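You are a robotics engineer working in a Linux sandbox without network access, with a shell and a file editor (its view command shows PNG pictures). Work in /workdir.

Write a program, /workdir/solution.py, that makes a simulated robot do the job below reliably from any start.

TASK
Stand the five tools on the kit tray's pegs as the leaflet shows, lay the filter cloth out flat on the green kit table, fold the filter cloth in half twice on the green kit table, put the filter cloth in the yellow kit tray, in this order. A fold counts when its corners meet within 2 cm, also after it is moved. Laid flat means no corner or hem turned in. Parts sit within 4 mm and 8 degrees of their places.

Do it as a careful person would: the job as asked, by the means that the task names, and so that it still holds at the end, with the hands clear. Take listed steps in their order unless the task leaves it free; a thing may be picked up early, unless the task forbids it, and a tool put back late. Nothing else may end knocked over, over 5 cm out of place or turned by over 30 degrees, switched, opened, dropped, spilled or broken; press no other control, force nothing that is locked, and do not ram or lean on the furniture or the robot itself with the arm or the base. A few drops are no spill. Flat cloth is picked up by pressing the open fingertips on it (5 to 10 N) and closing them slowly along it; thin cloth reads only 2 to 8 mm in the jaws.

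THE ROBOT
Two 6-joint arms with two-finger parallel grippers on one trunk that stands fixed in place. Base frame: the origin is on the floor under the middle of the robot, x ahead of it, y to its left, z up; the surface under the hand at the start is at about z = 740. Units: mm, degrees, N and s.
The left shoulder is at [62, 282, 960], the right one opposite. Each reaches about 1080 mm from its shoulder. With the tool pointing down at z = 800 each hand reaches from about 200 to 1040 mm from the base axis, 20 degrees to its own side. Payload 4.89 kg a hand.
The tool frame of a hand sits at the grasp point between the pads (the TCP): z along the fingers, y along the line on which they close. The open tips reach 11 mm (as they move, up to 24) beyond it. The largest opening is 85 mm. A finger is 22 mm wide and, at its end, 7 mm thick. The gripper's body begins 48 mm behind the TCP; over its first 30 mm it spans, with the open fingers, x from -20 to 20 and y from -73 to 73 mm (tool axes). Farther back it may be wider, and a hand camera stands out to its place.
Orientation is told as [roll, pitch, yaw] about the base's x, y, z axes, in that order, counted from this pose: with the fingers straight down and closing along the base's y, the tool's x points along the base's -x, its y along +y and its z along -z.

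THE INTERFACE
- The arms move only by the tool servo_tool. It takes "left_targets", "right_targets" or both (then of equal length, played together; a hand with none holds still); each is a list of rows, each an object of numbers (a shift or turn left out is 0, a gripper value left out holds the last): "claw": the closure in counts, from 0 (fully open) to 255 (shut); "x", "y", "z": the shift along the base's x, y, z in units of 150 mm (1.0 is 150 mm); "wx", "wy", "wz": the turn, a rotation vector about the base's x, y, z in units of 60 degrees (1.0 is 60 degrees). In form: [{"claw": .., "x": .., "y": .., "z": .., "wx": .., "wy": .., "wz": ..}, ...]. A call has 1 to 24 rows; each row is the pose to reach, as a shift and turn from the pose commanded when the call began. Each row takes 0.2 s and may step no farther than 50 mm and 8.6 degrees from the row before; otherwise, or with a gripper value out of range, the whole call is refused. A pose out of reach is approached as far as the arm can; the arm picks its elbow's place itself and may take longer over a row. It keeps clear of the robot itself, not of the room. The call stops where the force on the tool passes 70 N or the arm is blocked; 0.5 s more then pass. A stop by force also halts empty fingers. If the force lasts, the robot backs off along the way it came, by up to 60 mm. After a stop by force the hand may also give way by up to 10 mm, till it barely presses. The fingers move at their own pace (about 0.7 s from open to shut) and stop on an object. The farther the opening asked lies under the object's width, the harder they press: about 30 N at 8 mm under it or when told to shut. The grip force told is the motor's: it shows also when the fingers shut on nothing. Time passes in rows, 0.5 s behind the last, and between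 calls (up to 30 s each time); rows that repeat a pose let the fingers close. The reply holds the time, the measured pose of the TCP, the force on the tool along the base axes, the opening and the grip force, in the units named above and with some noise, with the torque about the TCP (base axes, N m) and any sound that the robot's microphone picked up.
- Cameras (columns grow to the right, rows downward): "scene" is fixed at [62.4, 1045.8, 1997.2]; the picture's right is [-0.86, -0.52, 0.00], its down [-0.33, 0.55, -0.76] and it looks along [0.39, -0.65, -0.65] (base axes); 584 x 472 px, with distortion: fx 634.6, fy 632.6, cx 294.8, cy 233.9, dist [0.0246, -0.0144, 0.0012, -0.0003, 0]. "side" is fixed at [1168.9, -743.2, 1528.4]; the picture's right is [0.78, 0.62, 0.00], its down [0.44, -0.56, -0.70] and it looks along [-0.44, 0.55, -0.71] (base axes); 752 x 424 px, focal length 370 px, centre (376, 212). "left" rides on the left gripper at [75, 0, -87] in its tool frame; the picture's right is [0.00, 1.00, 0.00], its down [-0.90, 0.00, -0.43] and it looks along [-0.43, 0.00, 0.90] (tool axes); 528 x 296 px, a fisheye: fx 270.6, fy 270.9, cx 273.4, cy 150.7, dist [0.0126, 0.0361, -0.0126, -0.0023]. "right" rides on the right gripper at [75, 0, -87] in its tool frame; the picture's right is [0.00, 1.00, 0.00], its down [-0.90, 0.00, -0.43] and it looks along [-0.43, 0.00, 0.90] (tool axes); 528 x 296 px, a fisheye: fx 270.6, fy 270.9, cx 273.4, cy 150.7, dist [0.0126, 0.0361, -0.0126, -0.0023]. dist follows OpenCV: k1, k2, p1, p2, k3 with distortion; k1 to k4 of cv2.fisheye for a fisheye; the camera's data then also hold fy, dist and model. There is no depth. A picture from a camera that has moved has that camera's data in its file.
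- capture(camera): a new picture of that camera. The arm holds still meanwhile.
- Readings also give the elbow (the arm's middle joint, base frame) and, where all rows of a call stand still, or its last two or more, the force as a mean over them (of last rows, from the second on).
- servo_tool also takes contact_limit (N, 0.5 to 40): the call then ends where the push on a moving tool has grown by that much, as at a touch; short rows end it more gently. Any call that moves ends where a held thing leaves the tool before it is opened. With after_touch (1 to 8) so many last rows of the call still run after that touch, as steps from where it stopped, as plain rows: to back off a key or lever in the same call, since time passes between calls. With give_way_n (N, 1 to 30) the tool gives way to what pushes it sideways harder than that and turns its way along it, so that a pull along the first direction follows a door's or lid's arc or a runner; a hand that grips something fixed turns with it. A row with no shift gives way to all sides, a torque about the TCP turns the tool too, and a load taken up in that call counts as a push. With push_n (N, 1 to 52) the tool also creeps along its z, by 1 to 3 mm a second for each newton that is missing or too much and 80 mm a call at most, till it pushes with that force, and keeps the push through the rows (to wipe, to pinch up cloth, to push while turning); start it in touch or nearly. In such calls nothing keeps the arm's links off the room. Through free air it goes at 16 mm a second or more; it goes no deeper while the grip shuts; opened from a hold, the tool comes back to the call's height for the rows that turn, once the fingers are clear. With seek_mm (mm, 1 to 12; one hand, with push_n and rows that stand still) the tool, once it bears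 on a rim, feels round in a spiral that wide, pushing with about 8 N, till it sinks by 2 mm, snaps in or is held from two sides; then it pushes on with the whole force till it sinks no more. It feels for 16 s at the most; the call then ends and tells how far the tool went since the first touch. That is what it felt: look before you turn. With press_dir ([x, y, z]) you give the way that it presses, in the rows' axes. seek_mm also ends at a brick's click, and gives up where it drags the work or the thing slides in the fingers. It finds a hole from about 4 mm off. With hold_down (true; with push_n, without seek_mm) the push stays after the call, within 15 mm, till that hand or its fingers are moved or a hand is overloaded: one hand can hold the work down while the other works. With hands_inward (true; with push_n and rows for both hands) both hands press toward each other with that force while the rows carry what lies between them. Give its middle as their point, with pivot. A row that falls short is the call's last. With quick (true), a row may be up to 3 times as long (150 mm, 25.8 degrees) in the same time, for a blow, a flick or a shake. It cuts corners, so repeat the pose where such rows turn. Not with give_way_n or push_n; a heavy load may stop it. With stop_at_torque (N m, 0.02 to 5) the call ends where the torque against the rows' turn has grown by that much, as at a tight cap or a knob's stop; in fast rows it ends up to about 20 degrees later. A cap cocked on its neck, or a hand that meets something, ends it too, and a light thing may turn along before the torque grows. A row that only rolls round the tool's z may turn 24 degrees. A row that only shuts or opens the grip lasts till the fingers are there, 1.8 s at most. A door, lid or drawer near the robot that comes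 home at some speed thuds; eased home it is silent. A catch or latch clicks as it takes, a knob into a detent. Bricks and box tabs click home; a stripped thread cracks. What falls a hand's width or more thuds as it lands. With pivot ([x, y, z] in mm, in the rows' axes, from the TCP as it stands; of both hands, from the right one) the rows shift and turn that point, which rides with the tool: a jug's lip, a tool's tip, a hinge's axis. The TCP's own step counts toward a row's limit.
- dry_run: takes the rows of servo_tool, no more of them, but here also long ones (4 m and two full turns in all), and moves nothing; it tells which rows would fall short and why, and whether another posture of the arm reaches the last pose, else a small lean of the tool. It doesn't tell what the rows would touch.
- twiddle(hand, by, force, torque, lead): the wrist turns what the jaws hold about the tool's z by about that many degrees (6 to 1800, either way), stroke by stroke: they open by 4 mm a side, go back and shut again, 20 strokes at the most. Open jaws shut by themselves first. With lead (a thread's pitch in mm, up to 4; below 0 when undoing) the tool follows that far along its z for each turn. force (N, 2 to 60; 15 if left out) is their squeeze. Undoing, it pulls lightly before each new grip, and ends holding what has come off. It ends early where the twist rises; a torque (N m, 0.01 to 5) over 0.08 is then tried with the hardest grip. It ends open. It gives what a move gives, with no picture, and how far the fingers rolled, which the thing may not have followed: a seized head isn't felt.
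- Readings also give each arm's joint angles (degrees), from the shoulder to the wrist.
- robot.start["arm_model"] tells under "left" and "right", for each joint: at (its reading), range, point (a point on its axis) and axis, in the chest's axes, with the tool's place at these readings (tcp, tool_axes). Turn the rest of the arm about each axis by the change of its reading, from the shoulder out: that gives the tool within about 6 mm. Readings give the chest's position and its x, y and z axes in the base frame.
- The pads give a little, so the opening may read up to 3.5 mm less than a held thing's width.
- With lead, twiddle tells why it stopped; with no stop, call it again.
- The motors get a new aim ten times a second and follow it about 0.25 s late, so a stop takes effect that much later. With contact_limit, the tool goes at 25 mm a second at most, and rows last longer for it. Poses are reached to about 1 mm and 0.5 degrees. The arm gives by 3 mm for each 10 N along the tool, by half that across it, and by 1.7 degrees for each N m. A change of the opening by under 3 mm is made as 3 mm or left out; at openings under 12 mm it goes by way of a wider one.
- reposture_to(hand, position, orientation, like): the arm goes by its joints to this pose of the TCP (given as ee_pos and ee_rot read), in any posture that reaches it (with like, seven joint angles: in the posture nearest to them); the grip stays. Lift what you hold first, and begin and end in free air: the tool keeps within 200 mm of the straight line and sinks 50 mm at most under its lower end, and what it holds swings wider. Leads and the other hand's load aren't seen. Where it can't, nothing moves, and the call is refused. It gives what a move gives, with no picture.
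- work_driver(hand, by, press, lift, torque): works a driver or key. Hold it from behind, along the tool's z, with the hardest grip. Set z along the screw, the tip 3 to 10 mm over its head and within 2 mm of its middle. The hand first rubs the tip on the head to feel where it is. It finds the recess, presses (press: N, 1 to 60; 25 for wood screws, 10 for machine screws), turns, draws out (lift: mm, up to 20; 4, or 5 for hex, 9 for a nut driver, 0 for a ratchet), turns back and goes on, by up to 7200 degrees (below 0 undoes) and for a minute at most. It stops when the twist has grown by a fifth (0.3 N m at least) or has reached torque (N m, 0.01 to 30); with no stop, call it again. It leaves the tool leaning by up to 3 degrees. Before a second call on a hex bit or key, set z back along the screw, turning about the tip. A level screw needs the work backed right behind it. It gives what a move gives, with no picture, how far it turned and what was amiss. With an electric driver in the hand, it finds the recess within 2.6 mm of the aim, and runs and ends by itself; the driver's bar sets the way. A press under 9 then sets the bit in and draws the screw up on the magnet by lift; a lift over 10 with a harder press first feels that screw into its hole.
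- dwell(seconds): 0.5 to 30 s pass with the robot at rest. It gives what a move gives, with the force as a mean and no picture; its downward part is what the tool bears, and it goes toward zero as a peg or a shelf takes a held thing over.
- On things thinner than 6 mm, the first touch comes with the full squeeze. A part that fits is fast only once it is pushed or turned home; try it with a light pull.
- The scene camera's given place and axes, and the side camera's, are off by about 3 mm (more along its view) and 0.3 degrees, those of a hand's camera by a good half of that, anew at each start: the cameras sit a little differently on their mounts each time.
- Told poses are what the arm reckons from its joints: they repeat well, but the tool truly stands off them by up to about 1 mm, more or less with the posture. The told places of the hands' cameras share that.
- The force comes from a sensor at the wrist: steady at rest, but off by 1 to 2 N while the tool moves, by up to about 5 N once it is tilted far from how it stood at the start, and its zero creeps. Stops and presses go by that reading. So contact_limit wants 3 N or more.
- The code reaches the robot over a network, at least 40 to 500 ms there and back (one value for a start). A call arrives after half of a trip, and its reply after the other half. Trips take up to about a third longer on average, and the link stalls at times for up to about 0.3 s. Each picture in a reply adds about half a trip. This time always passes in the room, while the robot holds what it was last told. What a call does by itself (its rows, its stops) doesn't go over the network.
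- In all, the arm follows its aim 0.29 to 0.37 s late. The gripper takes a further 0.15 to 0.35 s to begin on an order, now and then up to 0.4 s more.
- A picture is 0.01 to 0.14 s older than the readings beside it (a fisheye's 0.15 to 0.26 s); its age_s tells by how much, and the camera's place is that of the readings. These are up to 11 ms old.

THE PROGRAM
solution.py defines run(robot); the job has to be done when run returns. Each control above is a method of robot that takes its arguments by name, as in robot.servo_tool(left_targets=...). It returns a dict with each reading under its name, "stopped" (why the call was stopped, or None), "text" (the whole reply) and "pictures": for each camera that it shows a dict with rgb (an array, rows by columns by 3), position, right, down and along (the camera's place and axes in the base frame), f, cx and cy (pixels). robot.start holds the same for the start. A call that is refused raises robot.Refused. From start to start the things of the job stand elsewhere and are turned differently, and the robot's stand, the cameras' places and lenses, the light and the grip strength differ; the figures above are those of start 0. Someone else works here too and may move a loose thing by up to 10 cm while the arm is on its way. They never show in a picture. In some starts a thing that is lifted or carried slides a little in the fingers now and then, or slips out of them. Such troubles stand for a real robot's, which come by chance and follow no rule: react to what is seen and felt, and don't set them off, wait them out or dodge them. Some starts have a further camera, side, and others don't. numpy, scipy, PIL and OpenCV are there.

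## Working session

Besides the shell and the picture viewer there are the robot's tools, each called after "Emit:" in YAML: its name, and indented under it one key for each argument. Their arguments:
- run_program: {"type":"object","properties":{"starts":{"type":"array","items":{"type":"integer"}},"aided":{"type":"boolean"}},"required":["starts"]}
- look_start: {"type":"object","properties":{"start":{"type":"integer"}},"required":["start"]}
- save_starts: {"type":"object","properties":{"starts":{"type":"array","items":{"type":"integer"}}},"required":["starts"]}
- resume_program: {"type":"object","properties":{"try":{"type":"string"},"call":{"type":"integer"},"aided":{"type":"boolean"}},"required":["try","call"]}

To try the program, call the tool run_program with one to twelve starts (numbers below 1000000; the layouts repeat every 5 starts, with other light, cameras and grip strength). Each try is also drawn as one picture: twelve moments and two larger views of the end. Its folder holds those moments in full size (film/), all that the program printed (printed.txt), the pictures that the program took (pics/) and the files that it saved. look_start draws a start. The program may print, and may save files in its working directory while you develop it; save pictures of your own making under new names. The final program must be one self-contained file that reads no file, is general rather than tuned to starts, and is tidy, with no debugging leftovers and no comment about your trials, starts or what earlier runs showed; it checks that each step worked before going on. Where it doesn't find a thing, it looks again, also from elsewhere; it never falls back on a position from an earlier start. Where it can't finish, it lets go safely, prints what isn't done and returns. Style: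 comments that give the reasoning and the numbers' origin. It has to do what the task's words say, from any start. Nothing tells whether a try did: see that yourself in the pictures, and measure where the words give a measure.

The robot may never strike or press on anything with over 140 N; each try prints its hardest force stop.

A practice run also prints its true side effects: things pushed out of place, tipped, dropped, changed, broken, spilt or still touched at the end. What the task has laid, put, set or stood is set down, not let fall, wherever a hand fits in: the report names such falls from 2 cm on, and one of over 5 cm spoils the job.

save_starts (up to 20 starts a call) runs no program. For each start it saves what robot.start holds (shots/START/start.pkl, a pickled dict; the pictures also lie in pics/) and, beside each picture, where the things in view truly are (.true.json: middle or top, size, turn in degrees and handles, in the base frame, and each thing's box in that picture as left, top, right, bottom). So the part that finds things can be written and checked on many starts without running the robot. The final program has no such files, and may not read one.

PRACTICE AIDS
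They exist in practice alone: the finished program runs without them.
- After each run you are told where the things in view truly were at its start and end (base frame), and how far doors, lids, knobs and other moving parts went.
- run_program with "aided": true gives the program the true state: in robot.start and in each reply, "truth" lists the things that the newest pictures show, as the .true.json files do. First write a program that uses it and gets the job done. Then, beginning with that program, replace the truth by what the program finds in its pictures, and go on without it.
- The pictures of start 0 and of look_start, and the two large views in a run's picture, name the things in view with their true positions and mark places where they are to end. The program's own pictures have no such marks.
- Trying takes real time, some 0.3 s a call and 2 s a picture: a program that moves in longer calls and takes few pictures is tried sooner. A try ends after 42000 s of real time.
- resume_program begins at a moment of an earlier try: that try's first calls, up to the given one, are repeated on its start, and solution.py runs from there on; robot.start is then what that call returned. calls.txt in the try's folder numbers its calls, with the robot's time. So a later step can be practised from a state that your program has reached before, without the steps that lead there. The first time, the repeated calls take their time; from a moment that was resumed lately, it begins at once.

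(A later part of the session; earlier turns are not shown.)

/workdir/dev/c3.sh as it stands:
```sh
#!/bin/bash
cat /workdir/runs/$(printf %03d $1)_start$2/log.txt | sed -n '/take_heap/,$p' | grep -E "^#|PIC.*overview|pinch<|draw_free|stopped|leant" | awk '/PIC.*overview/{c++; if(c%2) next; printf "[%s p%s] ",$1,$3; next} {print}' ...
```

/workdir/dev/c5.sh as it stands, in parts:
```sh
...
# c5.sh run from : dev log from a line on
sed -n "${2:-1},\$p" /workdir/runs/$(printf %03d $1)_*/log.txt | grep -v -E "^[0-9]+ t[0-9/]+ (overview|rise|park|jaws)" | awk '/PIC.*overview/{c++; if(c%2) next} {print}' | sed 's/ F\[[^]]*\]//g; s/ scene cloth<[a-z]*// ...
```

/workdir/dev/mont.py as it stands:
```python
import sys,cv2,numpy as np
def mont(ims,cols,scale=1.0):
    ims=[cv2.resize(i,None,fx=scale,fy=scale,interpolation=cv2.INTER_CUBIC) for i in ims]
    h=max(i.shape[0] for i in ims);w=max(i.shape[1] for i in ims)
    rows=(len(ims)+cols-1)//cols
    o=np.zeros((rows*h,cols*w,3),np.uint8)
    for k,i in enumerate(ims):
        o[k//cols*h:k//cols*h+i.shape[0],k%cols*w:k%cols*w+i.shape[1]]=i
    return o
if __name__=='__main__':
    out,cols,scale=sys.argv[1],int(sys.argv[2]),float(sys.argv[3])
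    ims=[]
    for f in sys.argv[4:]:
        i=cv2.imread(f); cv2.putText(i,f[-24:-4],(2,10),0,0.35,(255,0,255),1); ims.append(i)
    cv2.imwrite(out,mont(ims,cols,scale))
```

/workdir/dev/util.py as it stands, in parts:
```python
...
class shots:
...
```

Emit:
run_program:
  starts: [16,23]

```text
start 16: the program ran to its end; ended at 748 s after 342 calls; force stops 0; side effects: none; picture: runs/091_start16/film.png
truly, at the start (base frame, mm): crevice tool middle [787.0, 369.0, 807.0], turned -104.0 degrees; blower cone middle [739.0, 152.0, 792.0], turned -63.0 degrees; dusting brush middle [762.0, 249.0, 778.0], turned -91.0 degrees; stepped adaptor middle [670.0, 136.0, 781.0], turned -77.0 degrees; upholstery tool middle [758.0, 64.0, 777.0], turned -94.0 degrees; filter cloth middle [931.0, 262.0, 774.0], its own corners [[874.0, 213.0, 749.0], [950.0, 145.0, 749.0], [971.0, 297.0, 805.0], [887.0, 375.0, 766.0]], 22% lying open; green kit table top [965.0, -100.0, 740.0], turned -90.0 degrees; yellow kit tray top [762.0, -425.0, 744.0], turned -90.0 degrees; cloth bin middle [950.0, 227.0, 762.0], turned -86.0 degrees
truly, at the end (base frame, mm): crevice tool middle [917.0, -325.0, 811.0], turned -90.0 degrees; blower cone middle [917.0, -369.0, 796.0], turned -57.0 degrees; dusting brush middle [918.0, -424.0, 782.0], turned -26.0 degrees; stepped adaptor middle [918.0, -478.0, 785.0], turned 13.0 degrees; upholstery tool middle [918.0, -523.0, 781.0], turned -87.0 degrees; filter cloth middle [757.0, -416.0, 748.0], its own corners [[687.0, -328.0, 747.0], [685.0, -329.0, 748.0], [682.0, -339.0, 745.0], [686.0, -338.0, 747.0]], 27% lying open; green kit table top [965.0, -100.0, 740.0], turned -90.0 degrees; yellow kit tray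 top [762.0, -425.0, 744.0], turned -90.0 degrees; kit tray middle [805.0, -425.0, 755.0], turned -90.0 degrees

start 23: the program ran to its end; ended at 762 s after 318 calls; force stops 0; side effects: none; picture: runs/091_start23/film.png
truly, at the start (base frame, mm): crevice tool middle [823.0, 356.0, 807.0], turned -56.0 degrees; blower cone middle [661.0, 290.0, 792.0], turned -73.0 degrees; dusting brush middle [762.0, 231.0, 778.0], turned -73.0 degrees; stepped adaptor middle [751.0, 127.0, 781.0], turned -116.0 degrees; upholstery tool middle [701.0, 38.0, 777.0], turned -79.0 degrees; filter cloth middle [937.0, 258.0, 779.0], its own corners [[881.0, 214.0, 749.0], [935.0, 151.0, 763.0], [999.0, 293.0, 800.0], [906.0, 338.0, 741.0]], 19% lying open; green kit table top [965.0, -100.0, 740.0], turned -90.0 degrees; yellow kit tray top [762.0, -425.0, 744.0], turned -90.0 degrees
truly, at the end (base frame, mm): crevice tool middle [917.0, -325.0, 811.0], turned -90.0 degrees; blower cone middle [917.0, -369.0, 796.0], turned -48.0 degrees; dusting brush middle [917.0, -423.0, 782.0], turned 20.0 degrees; stepped adaptor middle [917.0, -477.0, 785.0], turned -30.0 degrees; upholstery tool middle [917.0, -523.0, 781.0], turned -89.0 degrees; filter cloth middle [760.0, -416.0, 749.0], its own corners [[677.0, -339.0, 748.0], [672.0, -354.0, 745.0], [671.0, -351.0, 747.0], [686.0, -339.0, 745.0]], 26% lying open; green kit table top [965.0, -100.0, 740.0], turned -90.0 degrees; yellow kit tray top [762.0, -425.0, 744.0], turned -90.0 degrees; kit tray middle [804.0, -425.0, 755.0], turned -90.0 degrees
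```

```bash
cd /workdir; for s in 16 23; do echo == $s; cat runs/091_start$s/log.txt | sed -n '/take_heap/,$p' | grep -E "^#|take_edge.*g[0-9]{1,2}\.[0-9]/[1-9]|PIC.*overview|stopped" | awk '/PIC.*overview/{c++; if(c%2) next; printf "[%s p%s] ",$1,$3; next} {print}' | sed 's/array//g; s/ F\[[^]]*\]//g; s/^# plans \(([^)]*)\).*/  plan \1/' | cut -c1-170; done
```

```text
== 16
# heap bare 0.0
# bin [951.1 229.9   2.6] [  7.9 149.1  -2.6]
# bin [959. 376.   0.] [0. 3. 0.]
[164 p40] # folds 0 excess [-141.9 -101.1] fill 1.007 flaws [702, 1392, 2535, 64] [ 730.  -102.7  114.2] 14
# plans
# heap bare 0.0
[188 p47] # folds 0 excess [ -91.5 -163.5] fill 1.035 flaws [1536, 1469, 214, 75] [758.4 -64.5  68.8] 0
  plan (1006, [863, 36], [760, -206], 1, 0, None)
# right corner [ 668.5 -189.2] -141 67 -> [ 668.8 -200.8] -141 238
# left corner [863.5  36.5] 28 81 -> [866.8  23.8] 22 92
195 t414/851 stretch<lay_open L [701.1,116.2,345.2] [0,0,-29] g3.7/7 R [689.0,-169.0,348.6] [0,-36,-19] g2.0/35 stopped in row 15 (right hand): TOUCH
[204 p51] # folds 0 excess [  4.3 -87.4] fill 1.003 flaws [115, 92, 548, 1185] [807.5  20.6  82.6] 0
  plan (533, [733, 210], [676, -139], -1, 180, 352.0)
# left corner [733.2 210.5] -233 116 -> [734.7 209.7] -232 90
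# right corner [ 676.5 -139.4] -144 99 -> [ 679.  -139.1] -144 53
[220 p55] # folds 0 excess [  3.4 -14.3] fill 0.994 flaws [121, 82, 1685, 98] [763.6 -29.3  89. ] 0
# wipe [ 899.9 -209.3] -45 25 7.1565811286614265
# wipe [ 614.7 -167.5] -174 13 2.520532509100656
[234 p57] # folds 0 excess [ 3.3 -8.3] fill 0.996 flaws [114, 85, 1316, 83] [772.5 -50.4  86.3] 0
[242 p59] # slid [ 2.5 -3.8 -1.1] 270.0 357.0
[250 p61] # slid [-1.2 -1.5 -0.6] 265.75 356.25
254 t558/1223 take_edge<take_side L [573.4,182.6,15.5] [60,-4,-97] g2.0/34 R [572.5,-138.9,14.6] [-60,-4,97] g1.7/35
[262 p63] # folds 0 excess [4.5 4.2] fill 1.001 flaws [67, 48, 79, 75] [768.1  29.3  87.5] 7
[270 p65] # slid [ 4.  -0.2  0. ] 268.0 358.0
274 t607/1317 take_edge<take_side L [571.1,188.7,15.1] [60,-4,-97] g1.7/35 R [571.9,-136.3,15.1] [-60,-4,97] g1.7/35
# left far [869.  204.2] [875. 207.] 45 50
# in jaws 9.5 [854. 188.]
# right far [ 869.  -152.2] [ 875. -151.] -45 46
# in jaws 9.5 [ 854. -132.]
[285 p69] # folds 1 excess [ 4.  -0.5] fill 1.014 flaws [118, 82, 70, 86] [798.  29.  90.] 0
[293 p71] # slid [0.5 1.  0. ] 326.0 146.0
297 t661/1427 take_edge<take_side L [572.3,-21.4,17.9] [61,-4,-97] g2.7/35 R [571.7,-126.6,15.8] [-61,-4,97] g3.1/15
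# left far [925.  -5.] [929.  -3.] 45 86
# in jaws 15.0 [902. -22.]
# right far [ 925. -151.] [ 931. -151.] -45 122
# in jaws 13.0 [ 906. -123.]
[308 p75] # folds 2 excess [6.  3.5] fill 1.002 flaws [130, 34, 70, 161] [844. -78.   0.] 0
315 t701/1530 take_edge<stow R [573.3,3.0,16.6] [60,0,-90] g4.4/29
[323 p77] # folds 2 excess [5.2 2.8] fill 1.003 flaws [74, 59, 69, 105] [ 760.1 -414.7   91.6] 0
# offs [[1.5, 2.8, 1.5], [-0.1, 2.5, 0.0], [0.1, 0.0, 0.0], [0.0, -1.1, 0.0], [0.0, -1.8, 5.6]] [np.float64(0.82), np.float64(0.88), np.float64(0.89), np.float64(0.76), n
# bin [959. 376.   0.] [  -7.9 -146.1    2.6]
# bin [951.1 229.9   2.6] [0. 0. 0.]
== 23
# heap bare 0.0
# bin [935.1 172.2   0. ] [ 23.9 212.8  -0. ]
# bin [959. 385.   0.] [0. 0. 0.]
[164 p40] # folds 0 excess [ -84.3 -141.2] fill 1.011 flaws [1018, 995, 1838, 628] [719.5 -70.  105.4] 0
  plan (2108, [779, 68], [752, -233], 0, 0, None)
# right corner [ 752.5 -233.2] -64 529 -> [ 774.8 -204.5] -35 90
# left corner [779.   68.8] 38 114 -> [783.5  69.2] 38 134
171 t401/734 stretch<lay_open L [701.2,100.3,345.3] [0,0,-49] g3.2/32 R [689.8,-155.0,347.8] [0,-36,28] g2.9/32 stopped in row 6 (right hand): TOUCH
[180 p44] # folds 0 excess [ -66.1 -159.1] fill 1.066 flaws [2556, 1354, 620, 313] [825.7 -23.7  93.9] 0
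  plan (1814, [802, 145], [763, -148], 0, 180, None)
# left corner [802.8 145.2] 121 127 -> [804.2 139.8] 110 243
# right corner [ 763.5 -148.8] -139 100 -> [ 763.8 -149.8] -139 93
187 t445/911 stretch<lay_open L [701.6,128.7,345.0] [0,0,-142] g1.6/32 R [702.8,-178.3,345.4] [0,0,-43] g1.6/32 stopped in row 15 (left hand): TOUCH
[197 p48] # folds 0 excess [-98.8 -57.8] fill 0.839 flaws [16493, 1313, 57, 1646] [702.7 -36.1 140.9] 1520
  plan (1696, [870, -23], [731, -225], 1, 0, None)
# left corner [664.  153.5] 132 289 -> [665.  153.5] 126 361
# right corner [ 731.2 -225.8] -78 91 -> [ 734.8 -222.2] -78 62
204 t489/1064 stretch<lay_open L [702.5,145.5,345.2] [0,0,-142] g2.6/32 R [702.3,-193.6,346.2] [0,0,6] g2.6/32 stopped in row 9 (right hand): TOUCH
[214 p52] # folds 0 excess [-65.5 -51.8] fill 0.948 flaws [16776, 1838, 84, 93] [677.9  -8.7 125.6] 2772
  plan (511, [686, 179], [854, -57], 1, 0, 293.0)
# right corner [854.7 -57.8] -11 86 -> [855.7 -57.3] -11 111
# left corner [686.5 179.2] 86 76 -> [690.3 176. ] 88 126
221 t532/1208 stretch<lay_open L [701.2,111.4,347.0] [0,-4,-84] g3.5/31 R [700.5,-174.1,347.5] [0,36,-91] g2.6/13 stopped in row 6 (left hand): TOUCH
[230 p56] # folds 0 excess [-59.4 -10.3] fill 0.999 flaws [30, 49, 58, 102] [743.2 -18.8  87.1] 544
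# draw in [82.  0.] {'left': ([864., 102.]), 'right': ([ 852., -146.])}
[238 p58] # folds 0 excess [ 1. -0.] fill 0.999 flaws [126, 83, 88, 75] [786.  -22.1  -0.9] 39
[246 p60] # slid [ 1.  -2.4  0. ] 324.0 294.0
250 t610/1358 take_edge<take_side L [573.3,120.2,15.5] [60,-4,-97] g1.6/32 R [573.2,-140.7,16.5] [-61,-4,97] g1.9/32
# left far [927.  136.5] [939. 135.] 45 86
# in jaws 6.5 [918. 116.]
# right far [ 927.  -156.5] [ 927. -157.] -45 38
# in jaws 18.5 [ 899.5 -138. ]
[261 p64] # folds 1 excess [ 4.4 -2. ] fill 1.003 flaws [86, 65, 91, 83] [844.4  -9.5  87.8] 0
[269 p66] # slid [-2.5  1.1  0. ] 260.0 174.0
273 t667/1481 take_edge<take_side L [574.2,5.7,15.6] [60,-4,-97] g2.9/14 R [573.8,-128.9,16.5] [-61,-4,97] g2.6/32
# left far [865.  21.] [869.  21.] 45 86
# in jaws 18.0 [839.   2.]
# right far [ 865. -153.] [ 867. -157.] -45 51
# in jaws 20.0 [ 835. -129.]
[284 p70] # folds 2 excess [0.7 1.3] fill 1.007 flaws [89, 57, 88, 101] [797.5 -68.5  91.1] 0
291 t710/1597 take_edge<stow R [574.2,1.3,16.3] [60,0,-90] g3.8/24
[299 p72] # folds 2 excess [3.3 5.3] fill 1.000 flaws [65, 90, 47, 143] [ 762.2 -416.1  179.1] 0
# offs [[0.4, 0.0, -2.6], [-0.5, 1.1, 0.0], [-0.2, 0.4, 0.0], [0.0, -1.4, 0.0], [0.0, -2.0, 2.8]] [np.float64(0.82), np.float64(0.9), np.float64(0.93), np.float64(0.8), n
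# bin [959. 385.   0.] [ -23.9 -212.8    0. ]
# bin [935.1 172.2   0. ] [0. 0. 0.]
```

```bash
cd /workdir; cat src/45_outline.py; cat dev/seq.py; cat dev/show.py; cat dev/zoom.py
```

```text
# --------------------------------------------------------------------------
# Seeing the cloth.  Its folds hardly show, so all is read from its outline.
# --------------------------------------------------------------------------
# The filter cloth's sides, as measured when it lies flat.
LONG, SHORT = 352.0, 293.0
CELL = 2.0
CELLS = np.stack(np.meshgrid(np.arange(540, 1140, CELL), np.arange(-760, 560, CELL), indexing="ij"), -1)
# A jutting point of the outline: where, which way, and by how many square mm it is off a right-angled corner.
Tip = collections.namedtuple("Tip", "point way flaw")
# A turned-in corner takes away some 300 square mm at least; a wavy hem makes up to 130.
CLEAN = 150.0
# The leaflet stands more than this far from the table's front edge, behind the tray.
BACK = 402.0
# The two hands need this much room to work side by side.
NARROWEST = 190.0


def inside_box(box, points):
    """How deep points lie in a rectangle (x, y, yaw, length, width)."""
    return -box_distance(box[:3], box[3:] / 2, points)


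class Outline:
    """The patch of the table that the cloth covers, or the one nearest to a spot if there are several."""

    def __init__(self, bench, pictures, near, height=1.0):
        seen = np.array([picture.sample(picture.classes, level(CELLS, height)) for picture in pictures])
        pale, other = (np.isin(seen, colours).sum(axis=0) for colours in ([BEIGE, GREY], [BLUE, YELLOW]))
        bare = (seen == GREEN).any(axis=0) | (other >= np.maximum(pale, 1))
        rows, columns = np.moveaxis(np.round((CELLS - GRID[0, 0]) / GRID_STEP).astype(int), -1, 0)
        on_table = bench.top[rows, columns] & (CELLS[..., 0] > bench.front + RIM + 2)
        labels, _ = ndimage.label(ndimage.binary_opening((pale > 0) & ~bare & on_table, np.ones((4, 4))))
        patches = [labels == i for i, size in enumerate(np.bincount(labels.ravel())) if i and size * CELL ** 2 > 3000]
        # The leaflet is as pale as the cloth, but stands at the back of the table, where only the bin may hold that.
        beyond = CELLS[..., 0] - bench.front - BACK
        for mask in patches:
            if beyond[mask].max() > 70 and not bench.over_bin(CELLS[mask]):
                mask[(beyond > 0) & (CELLS[..., 1] < CELLS[mask & (beyond > 70)][:, 1].max() + 60)] = False
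        patches = [mask for mask in patches if mask.any() and (beyond[mask].mean() < 0 or bench.over_bin(CELLS[mask]))]
        if not patches:
            raise Trouble("the cloth is not in sight")
        self.mask = min(patches, key=lambda mask: np.linalg.norm(CELLS[mask] - near, axis=1).min())
        self.mask = ndimage.binary_fill_holes(ndimage.binary_dilation(self.mask, iterations=2) & (pale > 0) & ~bare & on_table)
        self.cells = CELLS[self.mask]
        self.depths = ndimage.distance_transform_edt(self.mask)[self.mask] * CELL
        self.middle = self.cells.mean(axis=0)
        # 1 for cloth, -1 for none, 0 where no picture tells.
        self.votes = np.where(self.mask, 1.0, -1.0 * bare)

    def _fit(self, inside, window, start, steps):
        """Fit a shape, given by how deep points lie inside it; gives its numbers and the area that it gets wrong."""
        near = window & (self.votes != 0)
        points, votes = CELLS[near], self.votes[near]

        def cover(numbers):
            return np.clip(0.5 + inside(numbers, points) / CELL, 0, 1)
        best = climb(lambda numbers: cover(numbers) @ votes, start, steps, 5)
        return best, np.abs(cover(best) - (votes > 0)).sum() * CELL ** 2

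    def corner(self, point, way, steps=(4, 4, 8)):
        """The right-angled corner that fits best near a guess."""
        def inside(tip, points):
            return ((tip[:2] - points) @ np.array([heading(tip[2] - 45), heading(tip[2] + 45)]).T).min(axis=-1)
        tip, flaw = self._fit(inside, box_distance(point - 14 * heading(way), 38.0, CELLS) < 0, [*point, way], steps)
        # A tip that is cut off is the plainest sign of a turned-in corner, so it counts twice.
        return Tip(tip[:2], tip[2], flaw + np.linalg.norm(self.cells - tip[:2], axis=1).min() ** 2)

    def tips(self):
        """The places where cloth fills the least of a circle about the outline."""
        contours, _ = cv2.findContours(self.mask.astype(np.uint8), cv2.RETR_EXTERNAL, cv2.CHAIN_APPROX_NONE)
        columns, rows = max(contours, key=len)[:, 0].T
        disc = cv2.getStructuringElement(cv2.MORPH_ELLIPSE, (31, 31)).astype(np.float32)
        filled = cv2.filter2D((self.votes >= 0).astype(np.float32), -1, disc / disc.sum())[rows, columns]
        filled = np.minimum(filled, 0.05 + cv2.filter2D(self.mask.astype(np.float32), -1, disc / disc.sum())[rows, columns])
        jutting = (filled == ndimage.minimum_filter1d(filled, 31, mode="wrap")) & (filled < 0.43)
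        tips = []
        for point in CELLS[rows[jutting], columns[jutting]]:
            if all(dist(point, tip.point) > 20 for tip in tips):
                behind = self.cells[np.linalg.norm(self.cells - point, axis=1) < 40].mean(axis=0)
                tips.append(self.corner(point, bearing(point - behind)))
        return tips

    def rectangle(self):
        """The nearest rectangle: its place, with the yaw of its longer side, its sides, and its four corners."""
        middle, sides, yaw = cv2.minAreaRect(self.cells.astype(np.float32))
        found, _ = self._fit(inside_box, box_distance(middle, 0.75 * max(sides), CELLS) < 0,
                             [*middle, yaw + 90 * (sides[1] > sides[0]), max(sides), min(sides)], [2, 2, 1, 4, 4])
        return found[:3], found[3:], self._corners_of(found, [(1, 1), (-1, 1), (-1, -1), (1, -1)])

    def square(self):
        """The same rectangle as the robot faces it: its place, with the least yaw, and its depth and width."""
        place, sides, _ = self.rectangle()
        return np.r_[place[:2], wrap(place[2], 90)], sides if abs(wrap(place[2], 180)) < 45 else sides[::-1]

    def hem(self, place, depth):
        """How far to the left and to the right of such a rectangle's middle the cloth reaches along its near side."""
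        ahead, aside = (heading(place[2] + turn) @ (self.cells - place[:2]).T for turn in (0, 90))
        aside = aside[ahead < max(-depth / 2, ahead.min()) + 12]
        return aside.max(), aside.min()

    def _corners_of(self, box, signs):
        """A clean corner is fitted for itself; a turned-in one is put where the box has it."""
        guesses = [(from_frame(box, sign * box[3:] / 2), box[2] + bearing(sign)) for sign in signs]
        return [tip if tip.flaw < 1.5 * CLEAN and dist(tip.point, guess[0]) < 14 else self.corner(*guess, steps=(0, 0, 0))
                for guess, tip in zip(guesses, itertools.starmap(self.corner, guesses))]

    def sides(self):
        """The long straight stretches: their first and last corner and their flaw; the cloth lies to their left."""
        depth, seen = 60.0, []
        for first, last in itertools.permutations(self.tips, 2):
            span = last.point - first.point
            middle = (first.point + last.point) / 2 + depth / 2 * left_of(unit(span))
            strip = np.r_[middle, bearing(span), np.linalg.norm(span), depth]
            if strip[3] < NARROWEST or self.mask[inside_box(strip, CELLS) > 0].mean() < 0.75:
                continue
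            window = box_distance(np.r_[from_frame(strip, (0, -35)), strip[2]], strip[3:] / 2 + (60, 20), CELLS) < 0
            strip, flaw = self._fit(inside_box, window, strip, [4, 4, 2, 8, 0])
            if flaw < 2200 and NARROWEST < strip[3] < LONG + 12 and all(dist(strip[:2], other) > 40 for other in seen):
                seen.append(strip[:2])
                yield *self._corners_of(strip, [(-1, -1), (1, -1)]), flaw

    def notches(self):
        """Where nearly open cloth falls short of its full size: the points, the ways out, the depths, and which are corners."""
        place, _, corners = self.rectangle()
        border = [(tip.point, tip.way) for tip in corners if tip.flaw > CLEAN]
        border += [(from_frame(place, np.multiply(point, (LONG, SHORT)) / 2), None)
                   for along in (-0.8, 0.0, 0.8) for end in (-1, 1) for point in ((along, end), (end, along))]
        for point, bisector in border:
            apart = np.linalg.norm(self.cells - point, axis=1)
            if bisector is not None or apart.min() > 8:
                way = bearing(point - self.cells[apart < apart.min() + 10].mean(axis=0))
                yield point, way if bisector is None else bisector, apart.min(), bisector is not None
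from util import *
import re
# seq.py run start [first last]: top-down composites of overviews with the plans
run,st=int(sys.argv[1]),sys.argv[2]; lo,hi=(int(sys.argv[3]),int(sys.argv[4])) if len(sys.argv)>3 else (0,999)
S=shots(run,st); log=open(rdir(run,st)+'/log.txt').read().split('\n')
G=np.stack(np.meshgrid(np.arange(560,1060,1.5),np.arange(-320,260,1.5),indexing='ij'),-1)
def px(p): return (int((260-p[1])/1.5),int((1060-p[0])/1.5))
ims=[]
for i,l in enumerate(log):
    if l.startswith('# folds'):
        k=int(re.search(r'PIC (\d+)',[x for x in log[:i] if 'PIC' in x and 'overview' in x][-1]).group(1))
        if not lo<=k<=hi: continue
        a,b=S[k-1],S[k]
        A,B=[p.sample(np.clip(p.tint,0,255).astype(np.uint8),level(G,1),smooth=True).astype(float) for p in (a,b)]
        wa,wb=[(p.sample(p.classes,level(G,1))!=HIDDEN)*(1e-3+(np.linalg.norm(G-p.origin[:2],axis=-1)<np.linalg.norm(G-q.origin[:2],axis=-1))) for p,q in ((a,b),(b,a))]
        im=(A*wa[...,None]+B*wb[...,None])/(wa+wb+1e-9)[...,None]
        g=im.mean(-1); cl=(im[...,0]>im[...,1]*0.95)&(im[...,2]>0.5*im[...,1])&(g>100); m=np.median(g[cl]) if cl.any() else 200
        im[cl]=np.clip((g[cl]-m)*3+190,0,255)[:,None]
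        im=np.ascontiguousarray(im[::-1,::-1,::-1].astype(np.uint8))
        nxt=[x for x in log[i+1:i+40]]; nxt=nxt[:next((j for j,x in enumerate(nxt) if x.startswith('# folds')),len(nxt))]
        txt=str(k)
        for x in nxt:
            if 'pinch<take_corners' in x or 'press<pinch' in x:
                for h,p in re.findall(r'([LR]) \[([-\d.,]+)\]',x): cv2.circle(im,px(list(map(float,p.split(',')))),5,(0,0,255) if h=='L' else (255,0,0),2)
            if x.startswith('# plans') and len(x)>10: txt+=' '+x.split(')')[0].split('],')[-1]
            if x.startswith(('# draw','# wipe','# heap','# filter')): txt+=' '+x[2:7 if x[2]!='f' else 32].replace('filter cloth:','!')
        cv2.putText(im,txt,(2,14),0,0.45,(255,255,255),1); ims.append(im)
cv2.imwrite('/workdir/tmp/a.png',mont(ims,5))
from util import *
# show.py run start idxlist [cols] [width]
run=int(sys.argv[1]) if sys.argv[1]!='last' else int(sorted(glob.glob('/workdir/runs/*'))[-1].split('/')[-1][:3])
a=sys.argv[2:]+[None]*5
S=shots(run,None if a[0] in(None,'-') else a[0]); cols,w=int(a[2] or 3),int(a[3] or 440)
idx=range(len(S)) if a[1] in(None,'-') else [i for t in a[1].split(',') for i in (range(int(t.split(':')[0]),min(len(S),int(t.split(':')[1])+1)) if ':' in t else [int(t)])]
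ims=[]
for k in idx:
    i=cv2.imread(S.files[k]); s=min(w/i.shape[1],w*0.565/i.shape[0]); i=cv2.resize(i,None,fx=s,fy=s,interpolation=cv2.INTER_AREA if s<1 else cv2.INTER_CUBIC)
    cv2.putText(i,'%d %s %s'%(k,S.meta[k]['cam'],S.meta[k]['where']),(2,12),0,0.45,(255,0,255),1); ims.append(i)
cv2.imwrite('/workdir/tmp/a.png',mont(ims,cols))
from util import *
# zoom.py run[/start] idx:x0,y0,x1,y1 ...
r=sys.argv[1].split('/'); S=shots(int(r[0]),r[1] if len(r)>1 else None); ims=[]
for a in sys.argv[2:]:
    k,b=a.split(':'); x0,y0,x1,y1=map(int,b.split(',')); i=cv2.imread(S.files[int(k)])[y0:y1,x0:x1]; s=min(500/i.shape[1],375/i.shape[0])
    i=cv2.resize(i,None,fx=s,fy=s,interpolation=cv2.INTER_CUBIC); o=np.zeros((375,500,3),np.uint8); o[:i.shape[0],:i.shape[1]]=i[:375,:500]; ims.append(o)
cv2.imwrite('/workdir/tmp/a.png',mont(ims,3))
```

```bash
cd /workdir/dev; python3 show.py 91 23 63:72 3 520; grep -n -E "^(27[3-9]|28[0-9]|29[0-9]) " ../runs/091_start23/log.txt | sed 's/ F\[[^]]*\]//g' | cut -c1-170
```

```text
320:273 t667/1481 take_edge<take_side L [574.2,5.7,15.6] [60,-4,-97] g2.9/14 R [573.8,-128.9,16.5] [-61,-4,97] g2.6/32
321:274 t670/1498 lead<fold L [723.4,5.7,152.9] [0,-8,-90] g2.9/15 R [723.1,-128.6,153.2] [0,-8,90] g2.6/32
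322:275 PIC 67 left far_corner<fold
325:276 PIC 68 right far_corner<fold
328:277 t674/1517 lead<fold L [839.3,3.0,38.3] [0,-8,-90] g2.9/16 R [835.2,-130.9,38.2] [0,-8,90] g2.6/32
329:278 t675/1526 jaws<sweep_off L [839.5,3.1,36.4] [0,-8,-90] g22.1/0 R [835.3,-131.0,36.9] [0,-8,90] g21.8/0
330:279 t677/1529 sweep_off<fold L [880.9,3.2,84.8] [0,-8,-90] g22.1/0 R [877.3,-130.8,84.6] [0,-8,90] g21.8/0
331:280 t681/1531 park<overview L [580.0,459.8,249.4] [0,0,0] g22.1/0
332:281 t685/1534 overview<advance R [815.3,-116.2,149.6] [0,14,-30] g0.0/26
333:282 PIC 69 right overview<advance
334:283 t688/1537 overview<advance R [815.9,-16.6,149.5] [0,8,30] g0.0/26
335:284 PIC 70 right overview<advance
337:285 t691/1541 slide<stow R [797.7,-68.9,20.4] [0,0,1] g69.4/0
338:286 t696/1567 press<slide R [646.1,0.1,19.1] [0,0,0] g70.4/2
339:287 t697/1573 rise<slide R [644.8,0.2,70.8] [0,0,0] g69.4/0
340:288 t701/1576 take_edge<stow R [523.8,0.7,130.0] [0,0,-90] g73.6/0
341:289 t703/1577 take_edge<stow R [554.3,0.9,14.2] [60,0,-90] g73.6/0
342:290 t705/1579 take_edge<stow R [604.1,1.0,13.2] [60,0,-90] g73.6/0
343:291 t710/1597 take_edge<stow R [574.2,1.3,16.3] [60,0,-90] g3.8/24
344:292 t715/1637 lead<stow R [692.9,-97.6,44.0] [0,0,0] g3.5/22
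345:293 t720/1667 lead<stow R [761.2,-455.0,43.4] [0,0,0] g3.5/22
346:294 t721/1677 jaws<sweep_off R [761.2,-454.8,43.4] [0,0,0] g21.8/0
347:295 t723/1684 sweep_off<stow R [761.3,-497.0,91.5] [0,0,0] g21.8/0
348:296 t725/1686 overview<advance R [781.8,-476.1,149.8] [0,14,-30] g0.0/26
349:297 PIC 71 right overview<advance
350:298 t728/1689 overview<advance R [781.1,-376.3,149.7] [0,14,30] g0.0/26
351:299 PIC 72 right overview<advance
```

View /workdir/tmp/a.png

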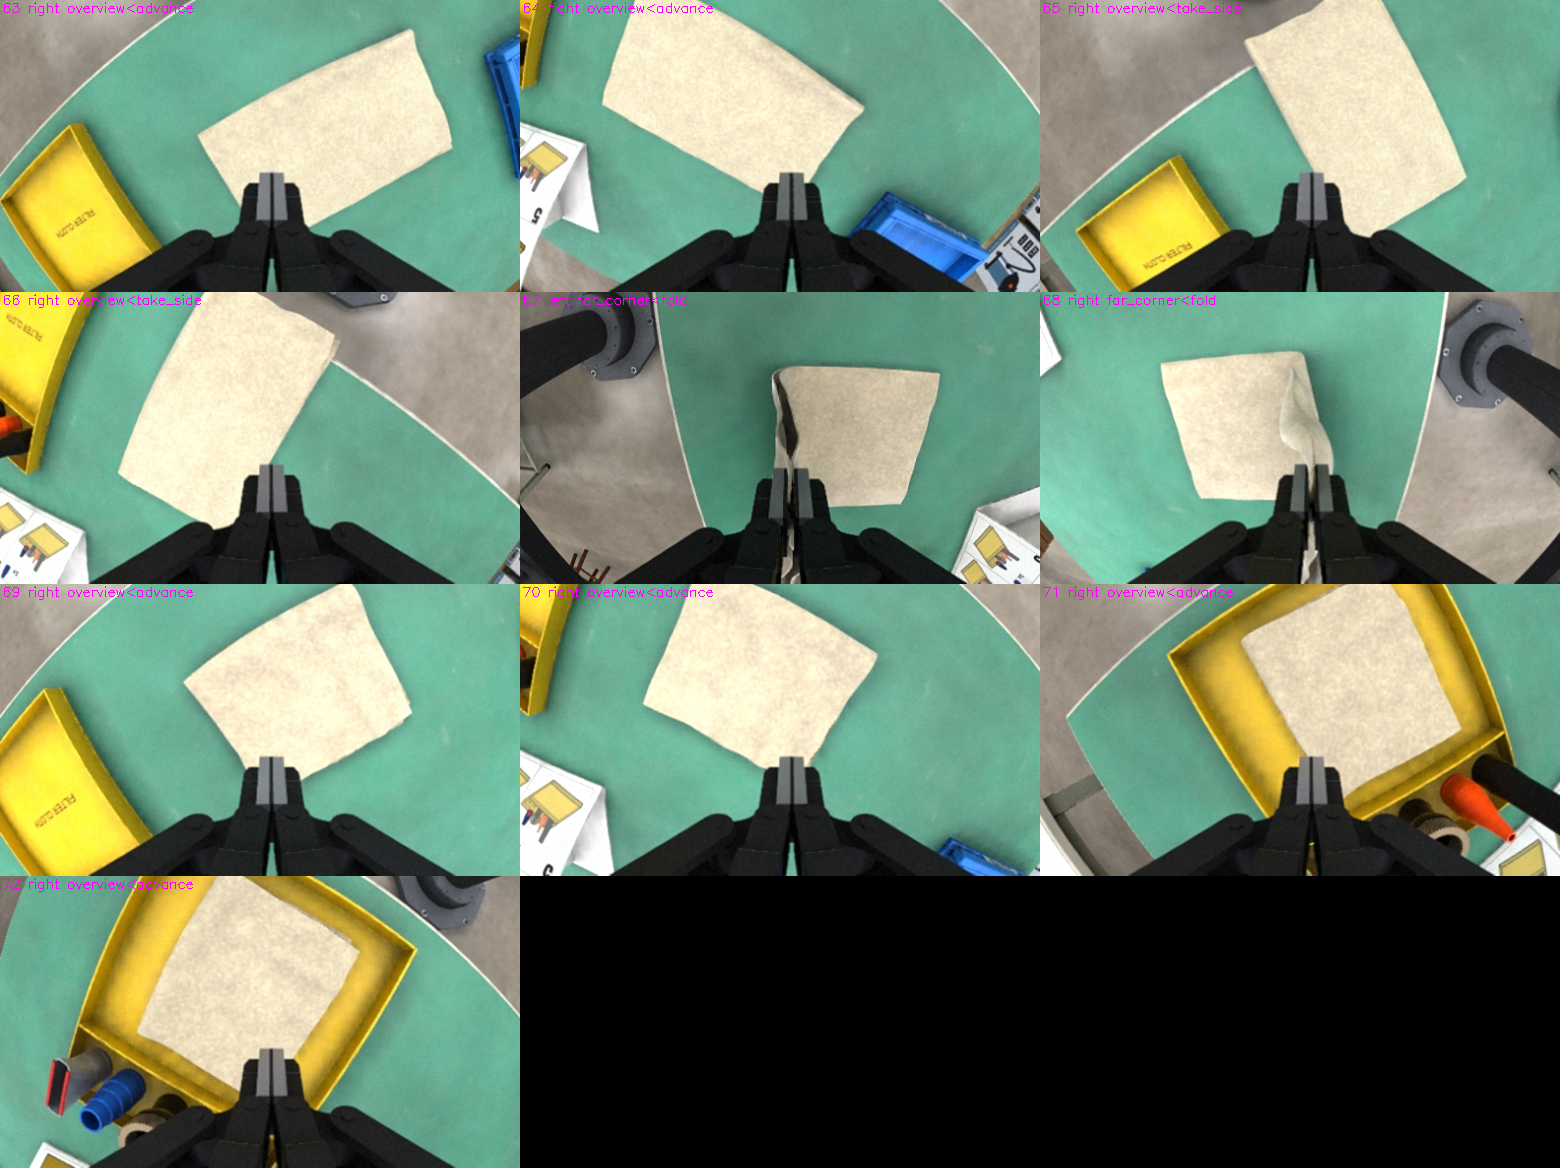

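```bash
cd /workdir; ls runs/091_start23 | head; for d in runs/06[6-9]* runs/0[789]*; do f=$d/log.txt; [ -f $f ] && grep -q "folds 2" $f && { echo "== $d"; grep -E "^# (folds [12]|in jaws|left far|right far|slid)|PIC.*overview.*\[\[|take_edge.*g[0-9]{1,2}\.[0-9]/[1-9]" $f | awk '/PIC.*overview/{c++; if(c%2) next} {print}' | tail -19 | sed -E 's/ F\[[^]]*\]//g; s/^[0-9]+ t[0-9/]+ take_edge<([a-z_]+)/  grip/; s/ \[[-0-9.,]*\] \[[-0-9,]*\]//g; s/PIC [0-9]+ right overview//; s/fill [0-9.]+ //' | cut -c1-130; }; done
```

```text
calls.txt
film
film.png
log.txt
meta.pkl
pics
printed.txt
solution.py
== runs/066_start22
80 <look [[920,227,9],[634,218,16],[627,-125,1],[916,-124,1]] 0.99 16.0
89 <take_side [[879,206,9],[593,192,16],[586,-148,-4],[876,-143,1]] 0.99 16.0
# slid [3. 5. 0.] 270.0 352.0
  grip L g6.9/15 R g1.7/37
102 <look [[623,211,7],[914,201,1],[917,-146,1],[625,-143,7]] 0.99 11.0
116 <look [[627,216,7],[917,210,1],[921,-141,1],[629,-137,7]] 0.99 9.0
125 <take_side [[583,204,-8],[874,202,1],[877,-151,1],[583,-147,3]] 1.0 8.0
# slid [ 2.5 -0.   0. ] 267.99993896484375 355.99993896484375
  grip L g2.0/18 R g2.3/7
142 <look [[875,201,10],[872,200,1],[876,-151,1],[873,-150,3]] 0.5 14.0
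# folds 1 excess [8.1 1.8] flaws [72, 40, 121, 49] [799.   23.1  90.1]
151 <take_side [[578,-2,1],[585,-5,-12],[934,-2,1],[933,-6,3]] 0.53 10.0
# slid [-1.6  0.8  0. ] 329.99993896484375 147.99996948242188
  grip L g2.3/27 R g2.6/15
168 <look [[942,-8,3],[939,-11,12],[911,12,1],[911,9,3]] 0.28 16.0
# folds 2 excess [7.3 5.8] flaws [82, 68, 733, 92] [842.8 -73.  180.1]
  grip R g3.6/37
187 <look [[689,-326,7],[693,-329,16],[671,-356,5],[672,-354,5]] 0.28 22.0
# folds 2 excess [8.5 6.5] flaws [528, 79, 98, 55] [ 756.9 -419.8   91.2]
== runs/067_start22
5 <look [[875,201,10],[872,200,1],[876,-151,1],[873,-150,3]] 0.5 14.0
# folds 1 excess [6.2 3.4] flaws [64, 68, 106, 63] [798.  24.  90.]
13 <take_side [[576,1,-8],[585,-2,-18],[930,-1,1],[929,-5,3]] 0.51 10.0
# slid [ 3.   1.6 -0.1] 322.99176025390625 146.92477416992188
  grip L g2.6/15 R g2.3/37
# left far [927.   -0.7] [925.   3.] 44 103
# in jaws 20.015123656461753 [895.9 -15.9]
# right far [ 926.9 -150.7] [ 922.9 -147. ] -45 73
# in jaws 22.015120805169204 [ 891.9 -127.9]
33 <look [[938,-2,7],[924,-4,17],[922,4,1],[922,2,2]] 0.26 21.0
# folds 2 excess [2.8 2.4] flaws [38, 77, 68, 145] [840.  -69.4 177.5]
== runs/068_start10
# slid [ 3.5 -2.1  0. ] 266.0 352.0
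  grip L g1.6/35 R g2.0/34
# left far [867.  201.1] [878.8 195.6] 39 56
# in jaws 5.6673230359047295 [857.8 176.6]
# right far [ 867.  -155.1] [ 863.  -152.9] -45 63
# in jaws 21.41732303590473 [ 832.6 -133.9]
# folds 1 excess [ 3.6 -0.9] flaws [90, 88, 57, 41] [795.3  23.3  87.7] 0
# slid [ 3.1  3.1 -0.8] 328.49468994140625 146.17054748535156
  grip L g3.2/8 R g2.8/7
# left far [926.3  -5.9] [917.3  -3.4] 44 61
# in jaws 26.946184251960858 [878.1 -21.8]
# right far [ 925.8 -150.4] [ 927.8 -135.6] -35 121
# in jaws 16.122287693048946 [ 899.9 -116.2]
# folds 2 excess [3.  2.2] flaws [82, 60, 58, 138] [856.  -84.   11.7] 0
  grip R g4.4/35
# folds 2 excess [5.4 1.1] flaws [62, 24, 113, 98] [ 759.4 -414.    87.9] 0
== runs/069_start11
# slid [ 3.3 -0.8  0.9] 324.99993896484375 287.99993896484375
# slid [1.  0.6 0. ] 320.0 288.0
  grip L g2.0/5 R g2.0/9
# left far [927. 129.] [925. 131.] 45 114
# in jaws 21.952205053246416 [894. 112.]
# right far [ 927. -143.] [ 921. -157.] -45 86
# in jaws 25.952205053246416 [ 886. -138.]
# folds 1 excess [ 1.1 -0.6] flaws [68, 63, 100, 64] [836.8  -9.6  88.3] 0
# slid [ 3.7  1.4 -1. ] 269.1816711425781 175.22035217285156
# slid [ 0.8 -0.2  0. ] 264.0 176.0
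  grip L g66.0/0 R g66.7/1
  grip L g2.6/28 R g2.3/28
# left far [869.   22.1] [863.   26.9] 45 77
# in jaws 26.24991528399056 [824.8   7.9]
# right far [ 869.  -152.1] [ 869.  -150.9] -45 61
# in jaws 20.24991528399056 [ 836.8 -131.9]
# folds 2 excess [ 2.4 -0.4] flaws [62, 74, 51, 70] [792.5 -64.1  93.4] 0
  grip R g5.0/28
# folds 2 excess [0.  1.5] flaws [22, 62, 66, 42] [ 763. -423.  180.] 0
== runs/074_start24
# slid [ 2.5 -3.2  0. ] 268.0 356.0
  grip L g2.9/5 R g1.9/10
# left far [867.  197.1] [867.  195.1] 45 115
# in jaws 18.48224734079045 [839.5 176.1]
# right far [ 867.  -159.1] [ 863.  -150.9] -45 40
# in jaws 22.48224734079045 [ 831.5 -131.9]
# folds 1 excess [ 6.9 -1.8] flaws [75, 74, 78, 97] [794.6  23.9  88.1] 0
# slid [5.5 1.9 0. ] 326.0 142.0
# slid [ 1.  -0.9 -0.6] 325.75 144.5
  grip L g3.6/32 R g2.4/32
# left far [924.7 -11.4] [905.2   0.6] 44 104
# in jaws 39.60402134861047 [857.  -17.9]
# right far [ 924.3 -157.8] [ 913.5 -144. ] -41 78
# in jaws 30.87363108997394 [ 870.9 -124.6]
# folds 2 excess [4.5 0.8] flaws [216, 30, 64, 64] [825.3 -78.3   3.5] 29
  grip R g4.8/22
# folds 2 excess [4.2 4.6] flaws [291, 27, 88, 87] [ 763.4 -428.9   92. ] 0
== runs/086_start27
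# slid [ 3.5 -0.1  0. ] 324.0 296.0
  grip L g2.3/6 R g2.0/21
# left far [929.  145.1] [931.  141.1] 45 86
# in jaws 15.495751114753489 [906.5 122.1]
# right far [ 929.  -151.1] [ 927.  -147.1] -45 104
# in jaws 19.49575111475349 [ 898.5 -128.1]
# folds 1 excess [5.3 0.6] flaws [58, 49, 61, 96] [842.5  -1.   88.9] 0
# slid [ 6.7  2.6 -0.7] 272.13232421875 175.8695526123047
# slid [-0.5 -0.3  0. ] 264.0 176.0
  grip L g2.6/9 R g11.9/20
# left far [867.   25.1] [867.   18.9] 45 114
# in jaws 21.497528227945025 [833.5  -0.1]
# right far [ 867.  -151.1] [ 865.  -154.9] -45 66
# in jaws 23.497528227945025 [ 829.5 -135.9]
# folds 2 excess [1.7 3.5] flaws [52, 68, 104, 55] [808.6 -65.9  93.5] 0
  grip R g4.3/13
# folds 2 excess [0.1 3.6] flaws [119, 24, 73, 96] [ 763. -418.   -0.] 0
== runs/087_start18
# in jaws 18.0 [902. 116.]
# right far [ 927. -153.] [ 923. -157.] -45 58
# in jaws 24.0 [ 890. -138.]
91 <advance [[921,-158,3],[927,131,3],[932,134,7],[918,-158,5]] 0.5 15.0
# folds 1 excess [3.9 2.8] flaws [69, 56, 161, 55] [837.7  -9.5  87.9] 0
99 <take_side [[873,23,2],[583,24,-6],[580,28,-3],[873,21,5]] 0.5 14.0
# slid [ 4.9  1.8 -0.6] 266.0 180.0
107 <take_side [[868,23,2],[581,21,-12],[577,26,-10],[867,21,5]] 0.5 14.0
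# slid [-0.   0.6  0. ] 263.99993896484375 179.99996948242188
  grip L g2.9/7 R g2.9/6
# left far [867.   26.3] [863.   28.8] 45 102
# in jaws 25.00003918029867 [826.    9.8]
# right far [ 867.  -152.3] [ 865.2 -150.3] -43 72
# in jaws 22.75003918029867 [ 830.5 -131.3]
122 <advance [[883,21,1],[881,19,9],[888,20,7],[884,18,6]] 0.26 15.0
# folds 2 excess [2.6 2.5] flaws [90, 74, 53, 71] [800.7 -54.3  81.6] 0
  grip R g4.3/36
137 <advance [[672,-358,5],[676,-353,13],[672,-350,11],[675,-353,9]] 0.27 20.0
# folds 2 excess [2.1 4.1] flaws [57, 47, 92, 82] [ 761.5 -421.9    1.3] 0
== runs/088_start19
# slid [ 3.  -2.6  0. ] 323.99993896484375 293.99993896484375
  grip L g2.0/35 R g2.0/7
# left far [927. 138.] [927. 137.] 45 114
# in jaws 18.000152587890625 [900. 118.]
# right far [ 927. -154.] [ 925. -155.] -45 90
# in jaws 20.000152587890625 [ 896. -136.]
# folds 1 excess [3.8 2.1] flaws [88, 60, 91, 94] [846.   -4.9  85.2] 0
# slid [ 2.7  3.5 -1.4] 268.7005615234375 176.4649658203125
  grip L g2.7/35 R g2.7/10
# left far [868.9  25. ] [867.1  25. ] 44 85
# in jaws 20.000387415553746 [834.7   6.7]
# right far [ 867.9 -151.5] [ 865.2 -153. ] -44 46
# in jaws 20.963515680748003 [ 832.7 -133.2]
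# folds 2 excess [ 2.  -0.5] flaws [79, 46, 58, 50] [792. -64.  90.] 0
  grip R g6.5/13
# folds 2 excess [1.5 1.7] flaws [49, 124, 50, 46] [ 759.7 -421.9  179.1] 0
== runs/088_start28
# right far [ 929.  -155.2] [ 926.5 -155.4] -48 66
# in jaws 19.136872458717022 [ 898.4 -136.4]
# folds 1 excess [6.4 0.1] flaws [42, 81, 222, 82] [848.9  -2.7  90. ] 0
# slid [ 2.4 -2.5 -1.2] 265.99993896484375 178.99996948242188
  grip L g2.9/19 R g10.8/37
# left far [868.9  16.4] [869.9  20.4] 43 180
# in jaws 17.656068775931033 [839.8   2.1]
# right far [ 868.1 -159.5] [ 862.6 -159.3] -45 116
# in jaws 24.07695663284872 [ 826.9 -139.5]
# folds 2 excess [4.3 8.1] flaws [83, 79, 86, 124] [822.  -76.4  95.9] 0
  grip R g3.6/29
# folds 2 excess [ 4.3 14.3] flaws [92, 69, 132, 164] [ 761.5 -424.9  178.7] 0
# slid [ 2.3 -5.2 -0.8] 265.49420166015625 352.17913818359375
  grip L g10.0/38 R g1.6/39
# left far [867.7 180. ] [870.9 198.7] 44 92
# in jaws 15.34167055557728 [846.3 180.1]
# right far [ 867.1 -148.1] [ 856.9 -153.4] -45 54
# in jaws 28.498893469078837 [ 819.7 -133.8]
# folds 1 excess [ 3.8 -0.4] flaws [80, 81, 354, 119] [796.6  26.7  90.4] 0
== runs/090_start18
# in jaws 11.750030517578125 [914. 122.]
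# right far [ 929. -154.] [ 931. -155.] -45 62
# in jaws 15.750030517578125 [ 906.2 -136. ]
177 <advance [[932,-156,1],[942,136,1],[940,139,8],[932,-153,4]] 0.5 11.0
# folds 1 excess [4.5 4.1] flaws [56, 52, 126, 51] [849.7  -4.4  88.6] 0
185 <take_side [[878,22,1],[585,31,-6],[581,29,-2],[875,21,5]] 0.51 11.0
# slid [ 3.5  2.6 -1. ] 267.1408996582031 178.8435516357422
193 <take_side [[871,22,1],[582,26,-12],[577,24,-8],[869,21,5]] 0.5 11.0
# slid [ 0.2  0.2 -0. ] 266.38037109375 179.33055114746094
  grip L g3.2/10 R g3.2/7
# left far [869.   27.3] [871.  27.] 44 32
# in jaws 17.253286344371986 [841.7   8.1]
# right far [ 869.  -152.8] [ 871.  -153.1] -45 38
# in jaws 17.253286344371958 [ 841.7 -125.1]
208 <advance [[871,23,1],[868,26,12],[876,22,6],[870,21,5]] 0.26 16.0
# folds 2 excess [1.5 3.8] flaws [92, 82, 37, 106] [799.2 -61.2  88.9] 0
  grip R g4.1/36
223 <advance [[678,-341,5],[678,-338,15],[678,-334,10],[681,-338,9]] 0.25 20.0
# folds 2 excess [1.2 3.8] flaws [86, 74, 72, 67] [ 763.8 -409.2  179.1] 0
== runs/091_start16
# slid [ 2.5 -3.8 -1.1] 270.0 357.0
# slid [-1.2 -1.5 -0.6] 265.75 356.25
  grip L g2.0/34 R g1.7/35
# slid [ 4.  -0.2  0. ] 268.0 358.0
  grip L g1.7/35 R g1.7/35
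# left far [869.  204.2] [875. 207.] 45 50
# in jaws 9.5 [854. 188.]
# right far [ 869.  -152.2] [ 875. -151.] -45 46
# in jaws 9.5 [ 854. -132.]
# folds 1 excess [ 4.  -0.5] flaws [118, 82, 70, 86] [798.  29.  90.] 0
# slid [0.5 1.  0. ] 326.0 146.0
  grip L g2.7/35 R g3.1/15
# left far [925.  -5.] [929.  -3.] 45 86
# in jaws 15.0 [902. -22.]
# right far [ 925. -151.] [ 931. -151.] -45 122
# in jaws 13.0 [ 906. -123.]
# folds 2 excess [6.  3.5] flaws [130, 34, 70, 161] [844. -78.   0.] 0
  grip R g4.4/29
# folds 2 excess [5.2 2.8] flaws [74, 59, 69, 105] [ 760.1 -414.7   91.6] 0
== runs/091_start23
# slid [ 1.  -2.4  0. ] 324.0 294.0
  grip L g1.6/32 R g1.9/32
# left far [927.  136.5] [939. 135.] 45 86
# in jaws 6.5 [918. 116.]
# right far [ 927.  -156.5] [ 927. -157.] -45 38
# in jaws 18.5 [ 899.5 -138. ]
# folds 1 excess [ 4.4 -2. ] flaws [86, 65, 91, 83] [844.4  -9.5  87.8] 0
# slid [-2.5  1.1  0. ] 260.0 174.0
  grip L g2.9/14 R g2.6/32
# left far [865.  21.] [869.  21.] 45 86
# in jaws 18.0 [839.   2.]
# right far [ 865. -153.] [ 867. -157.] -45 51
# in jaws 20.0 [ 835. -129.]
# folds 2 excess [0.7 1.3] flaws [89, 57, 88, 101] [797.5 -68.5  91.1] 0
  grip R g3.8/24
# folds 2 excess [3.3 5.3] flaws [65, 90, 47, 143] [ 762.2 -416.1  179.1] 0
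```

```bash
cd /workdir/dev; python3 - <<'E'
from util import *
ims=[]
for run,st in ((90,'18'),(91,'16'),(91,'23'),(88,'19')):
    S=shots(run,st)
    for k,m in enumerate(S.meta):
        if m['where'].startswith('far_corner'):
            i=cv2.imread(S.files[k])[150:296,225:325]; i=cv2.resize(i,None,fx=3.6,fy=3.6,interpolation=cv2.INTER_CUBIC)[:330+100]
            cv2.putText(i,'%d/%s %d %s'%(run,st,k,m['cam']),(2,14),0,0.5,(255,0,255),1); ims.append(i)
cv2.imwrite('/workdir/tmp/a.png',mont(ims[:12],4))
E
```

```text
(no output)
```

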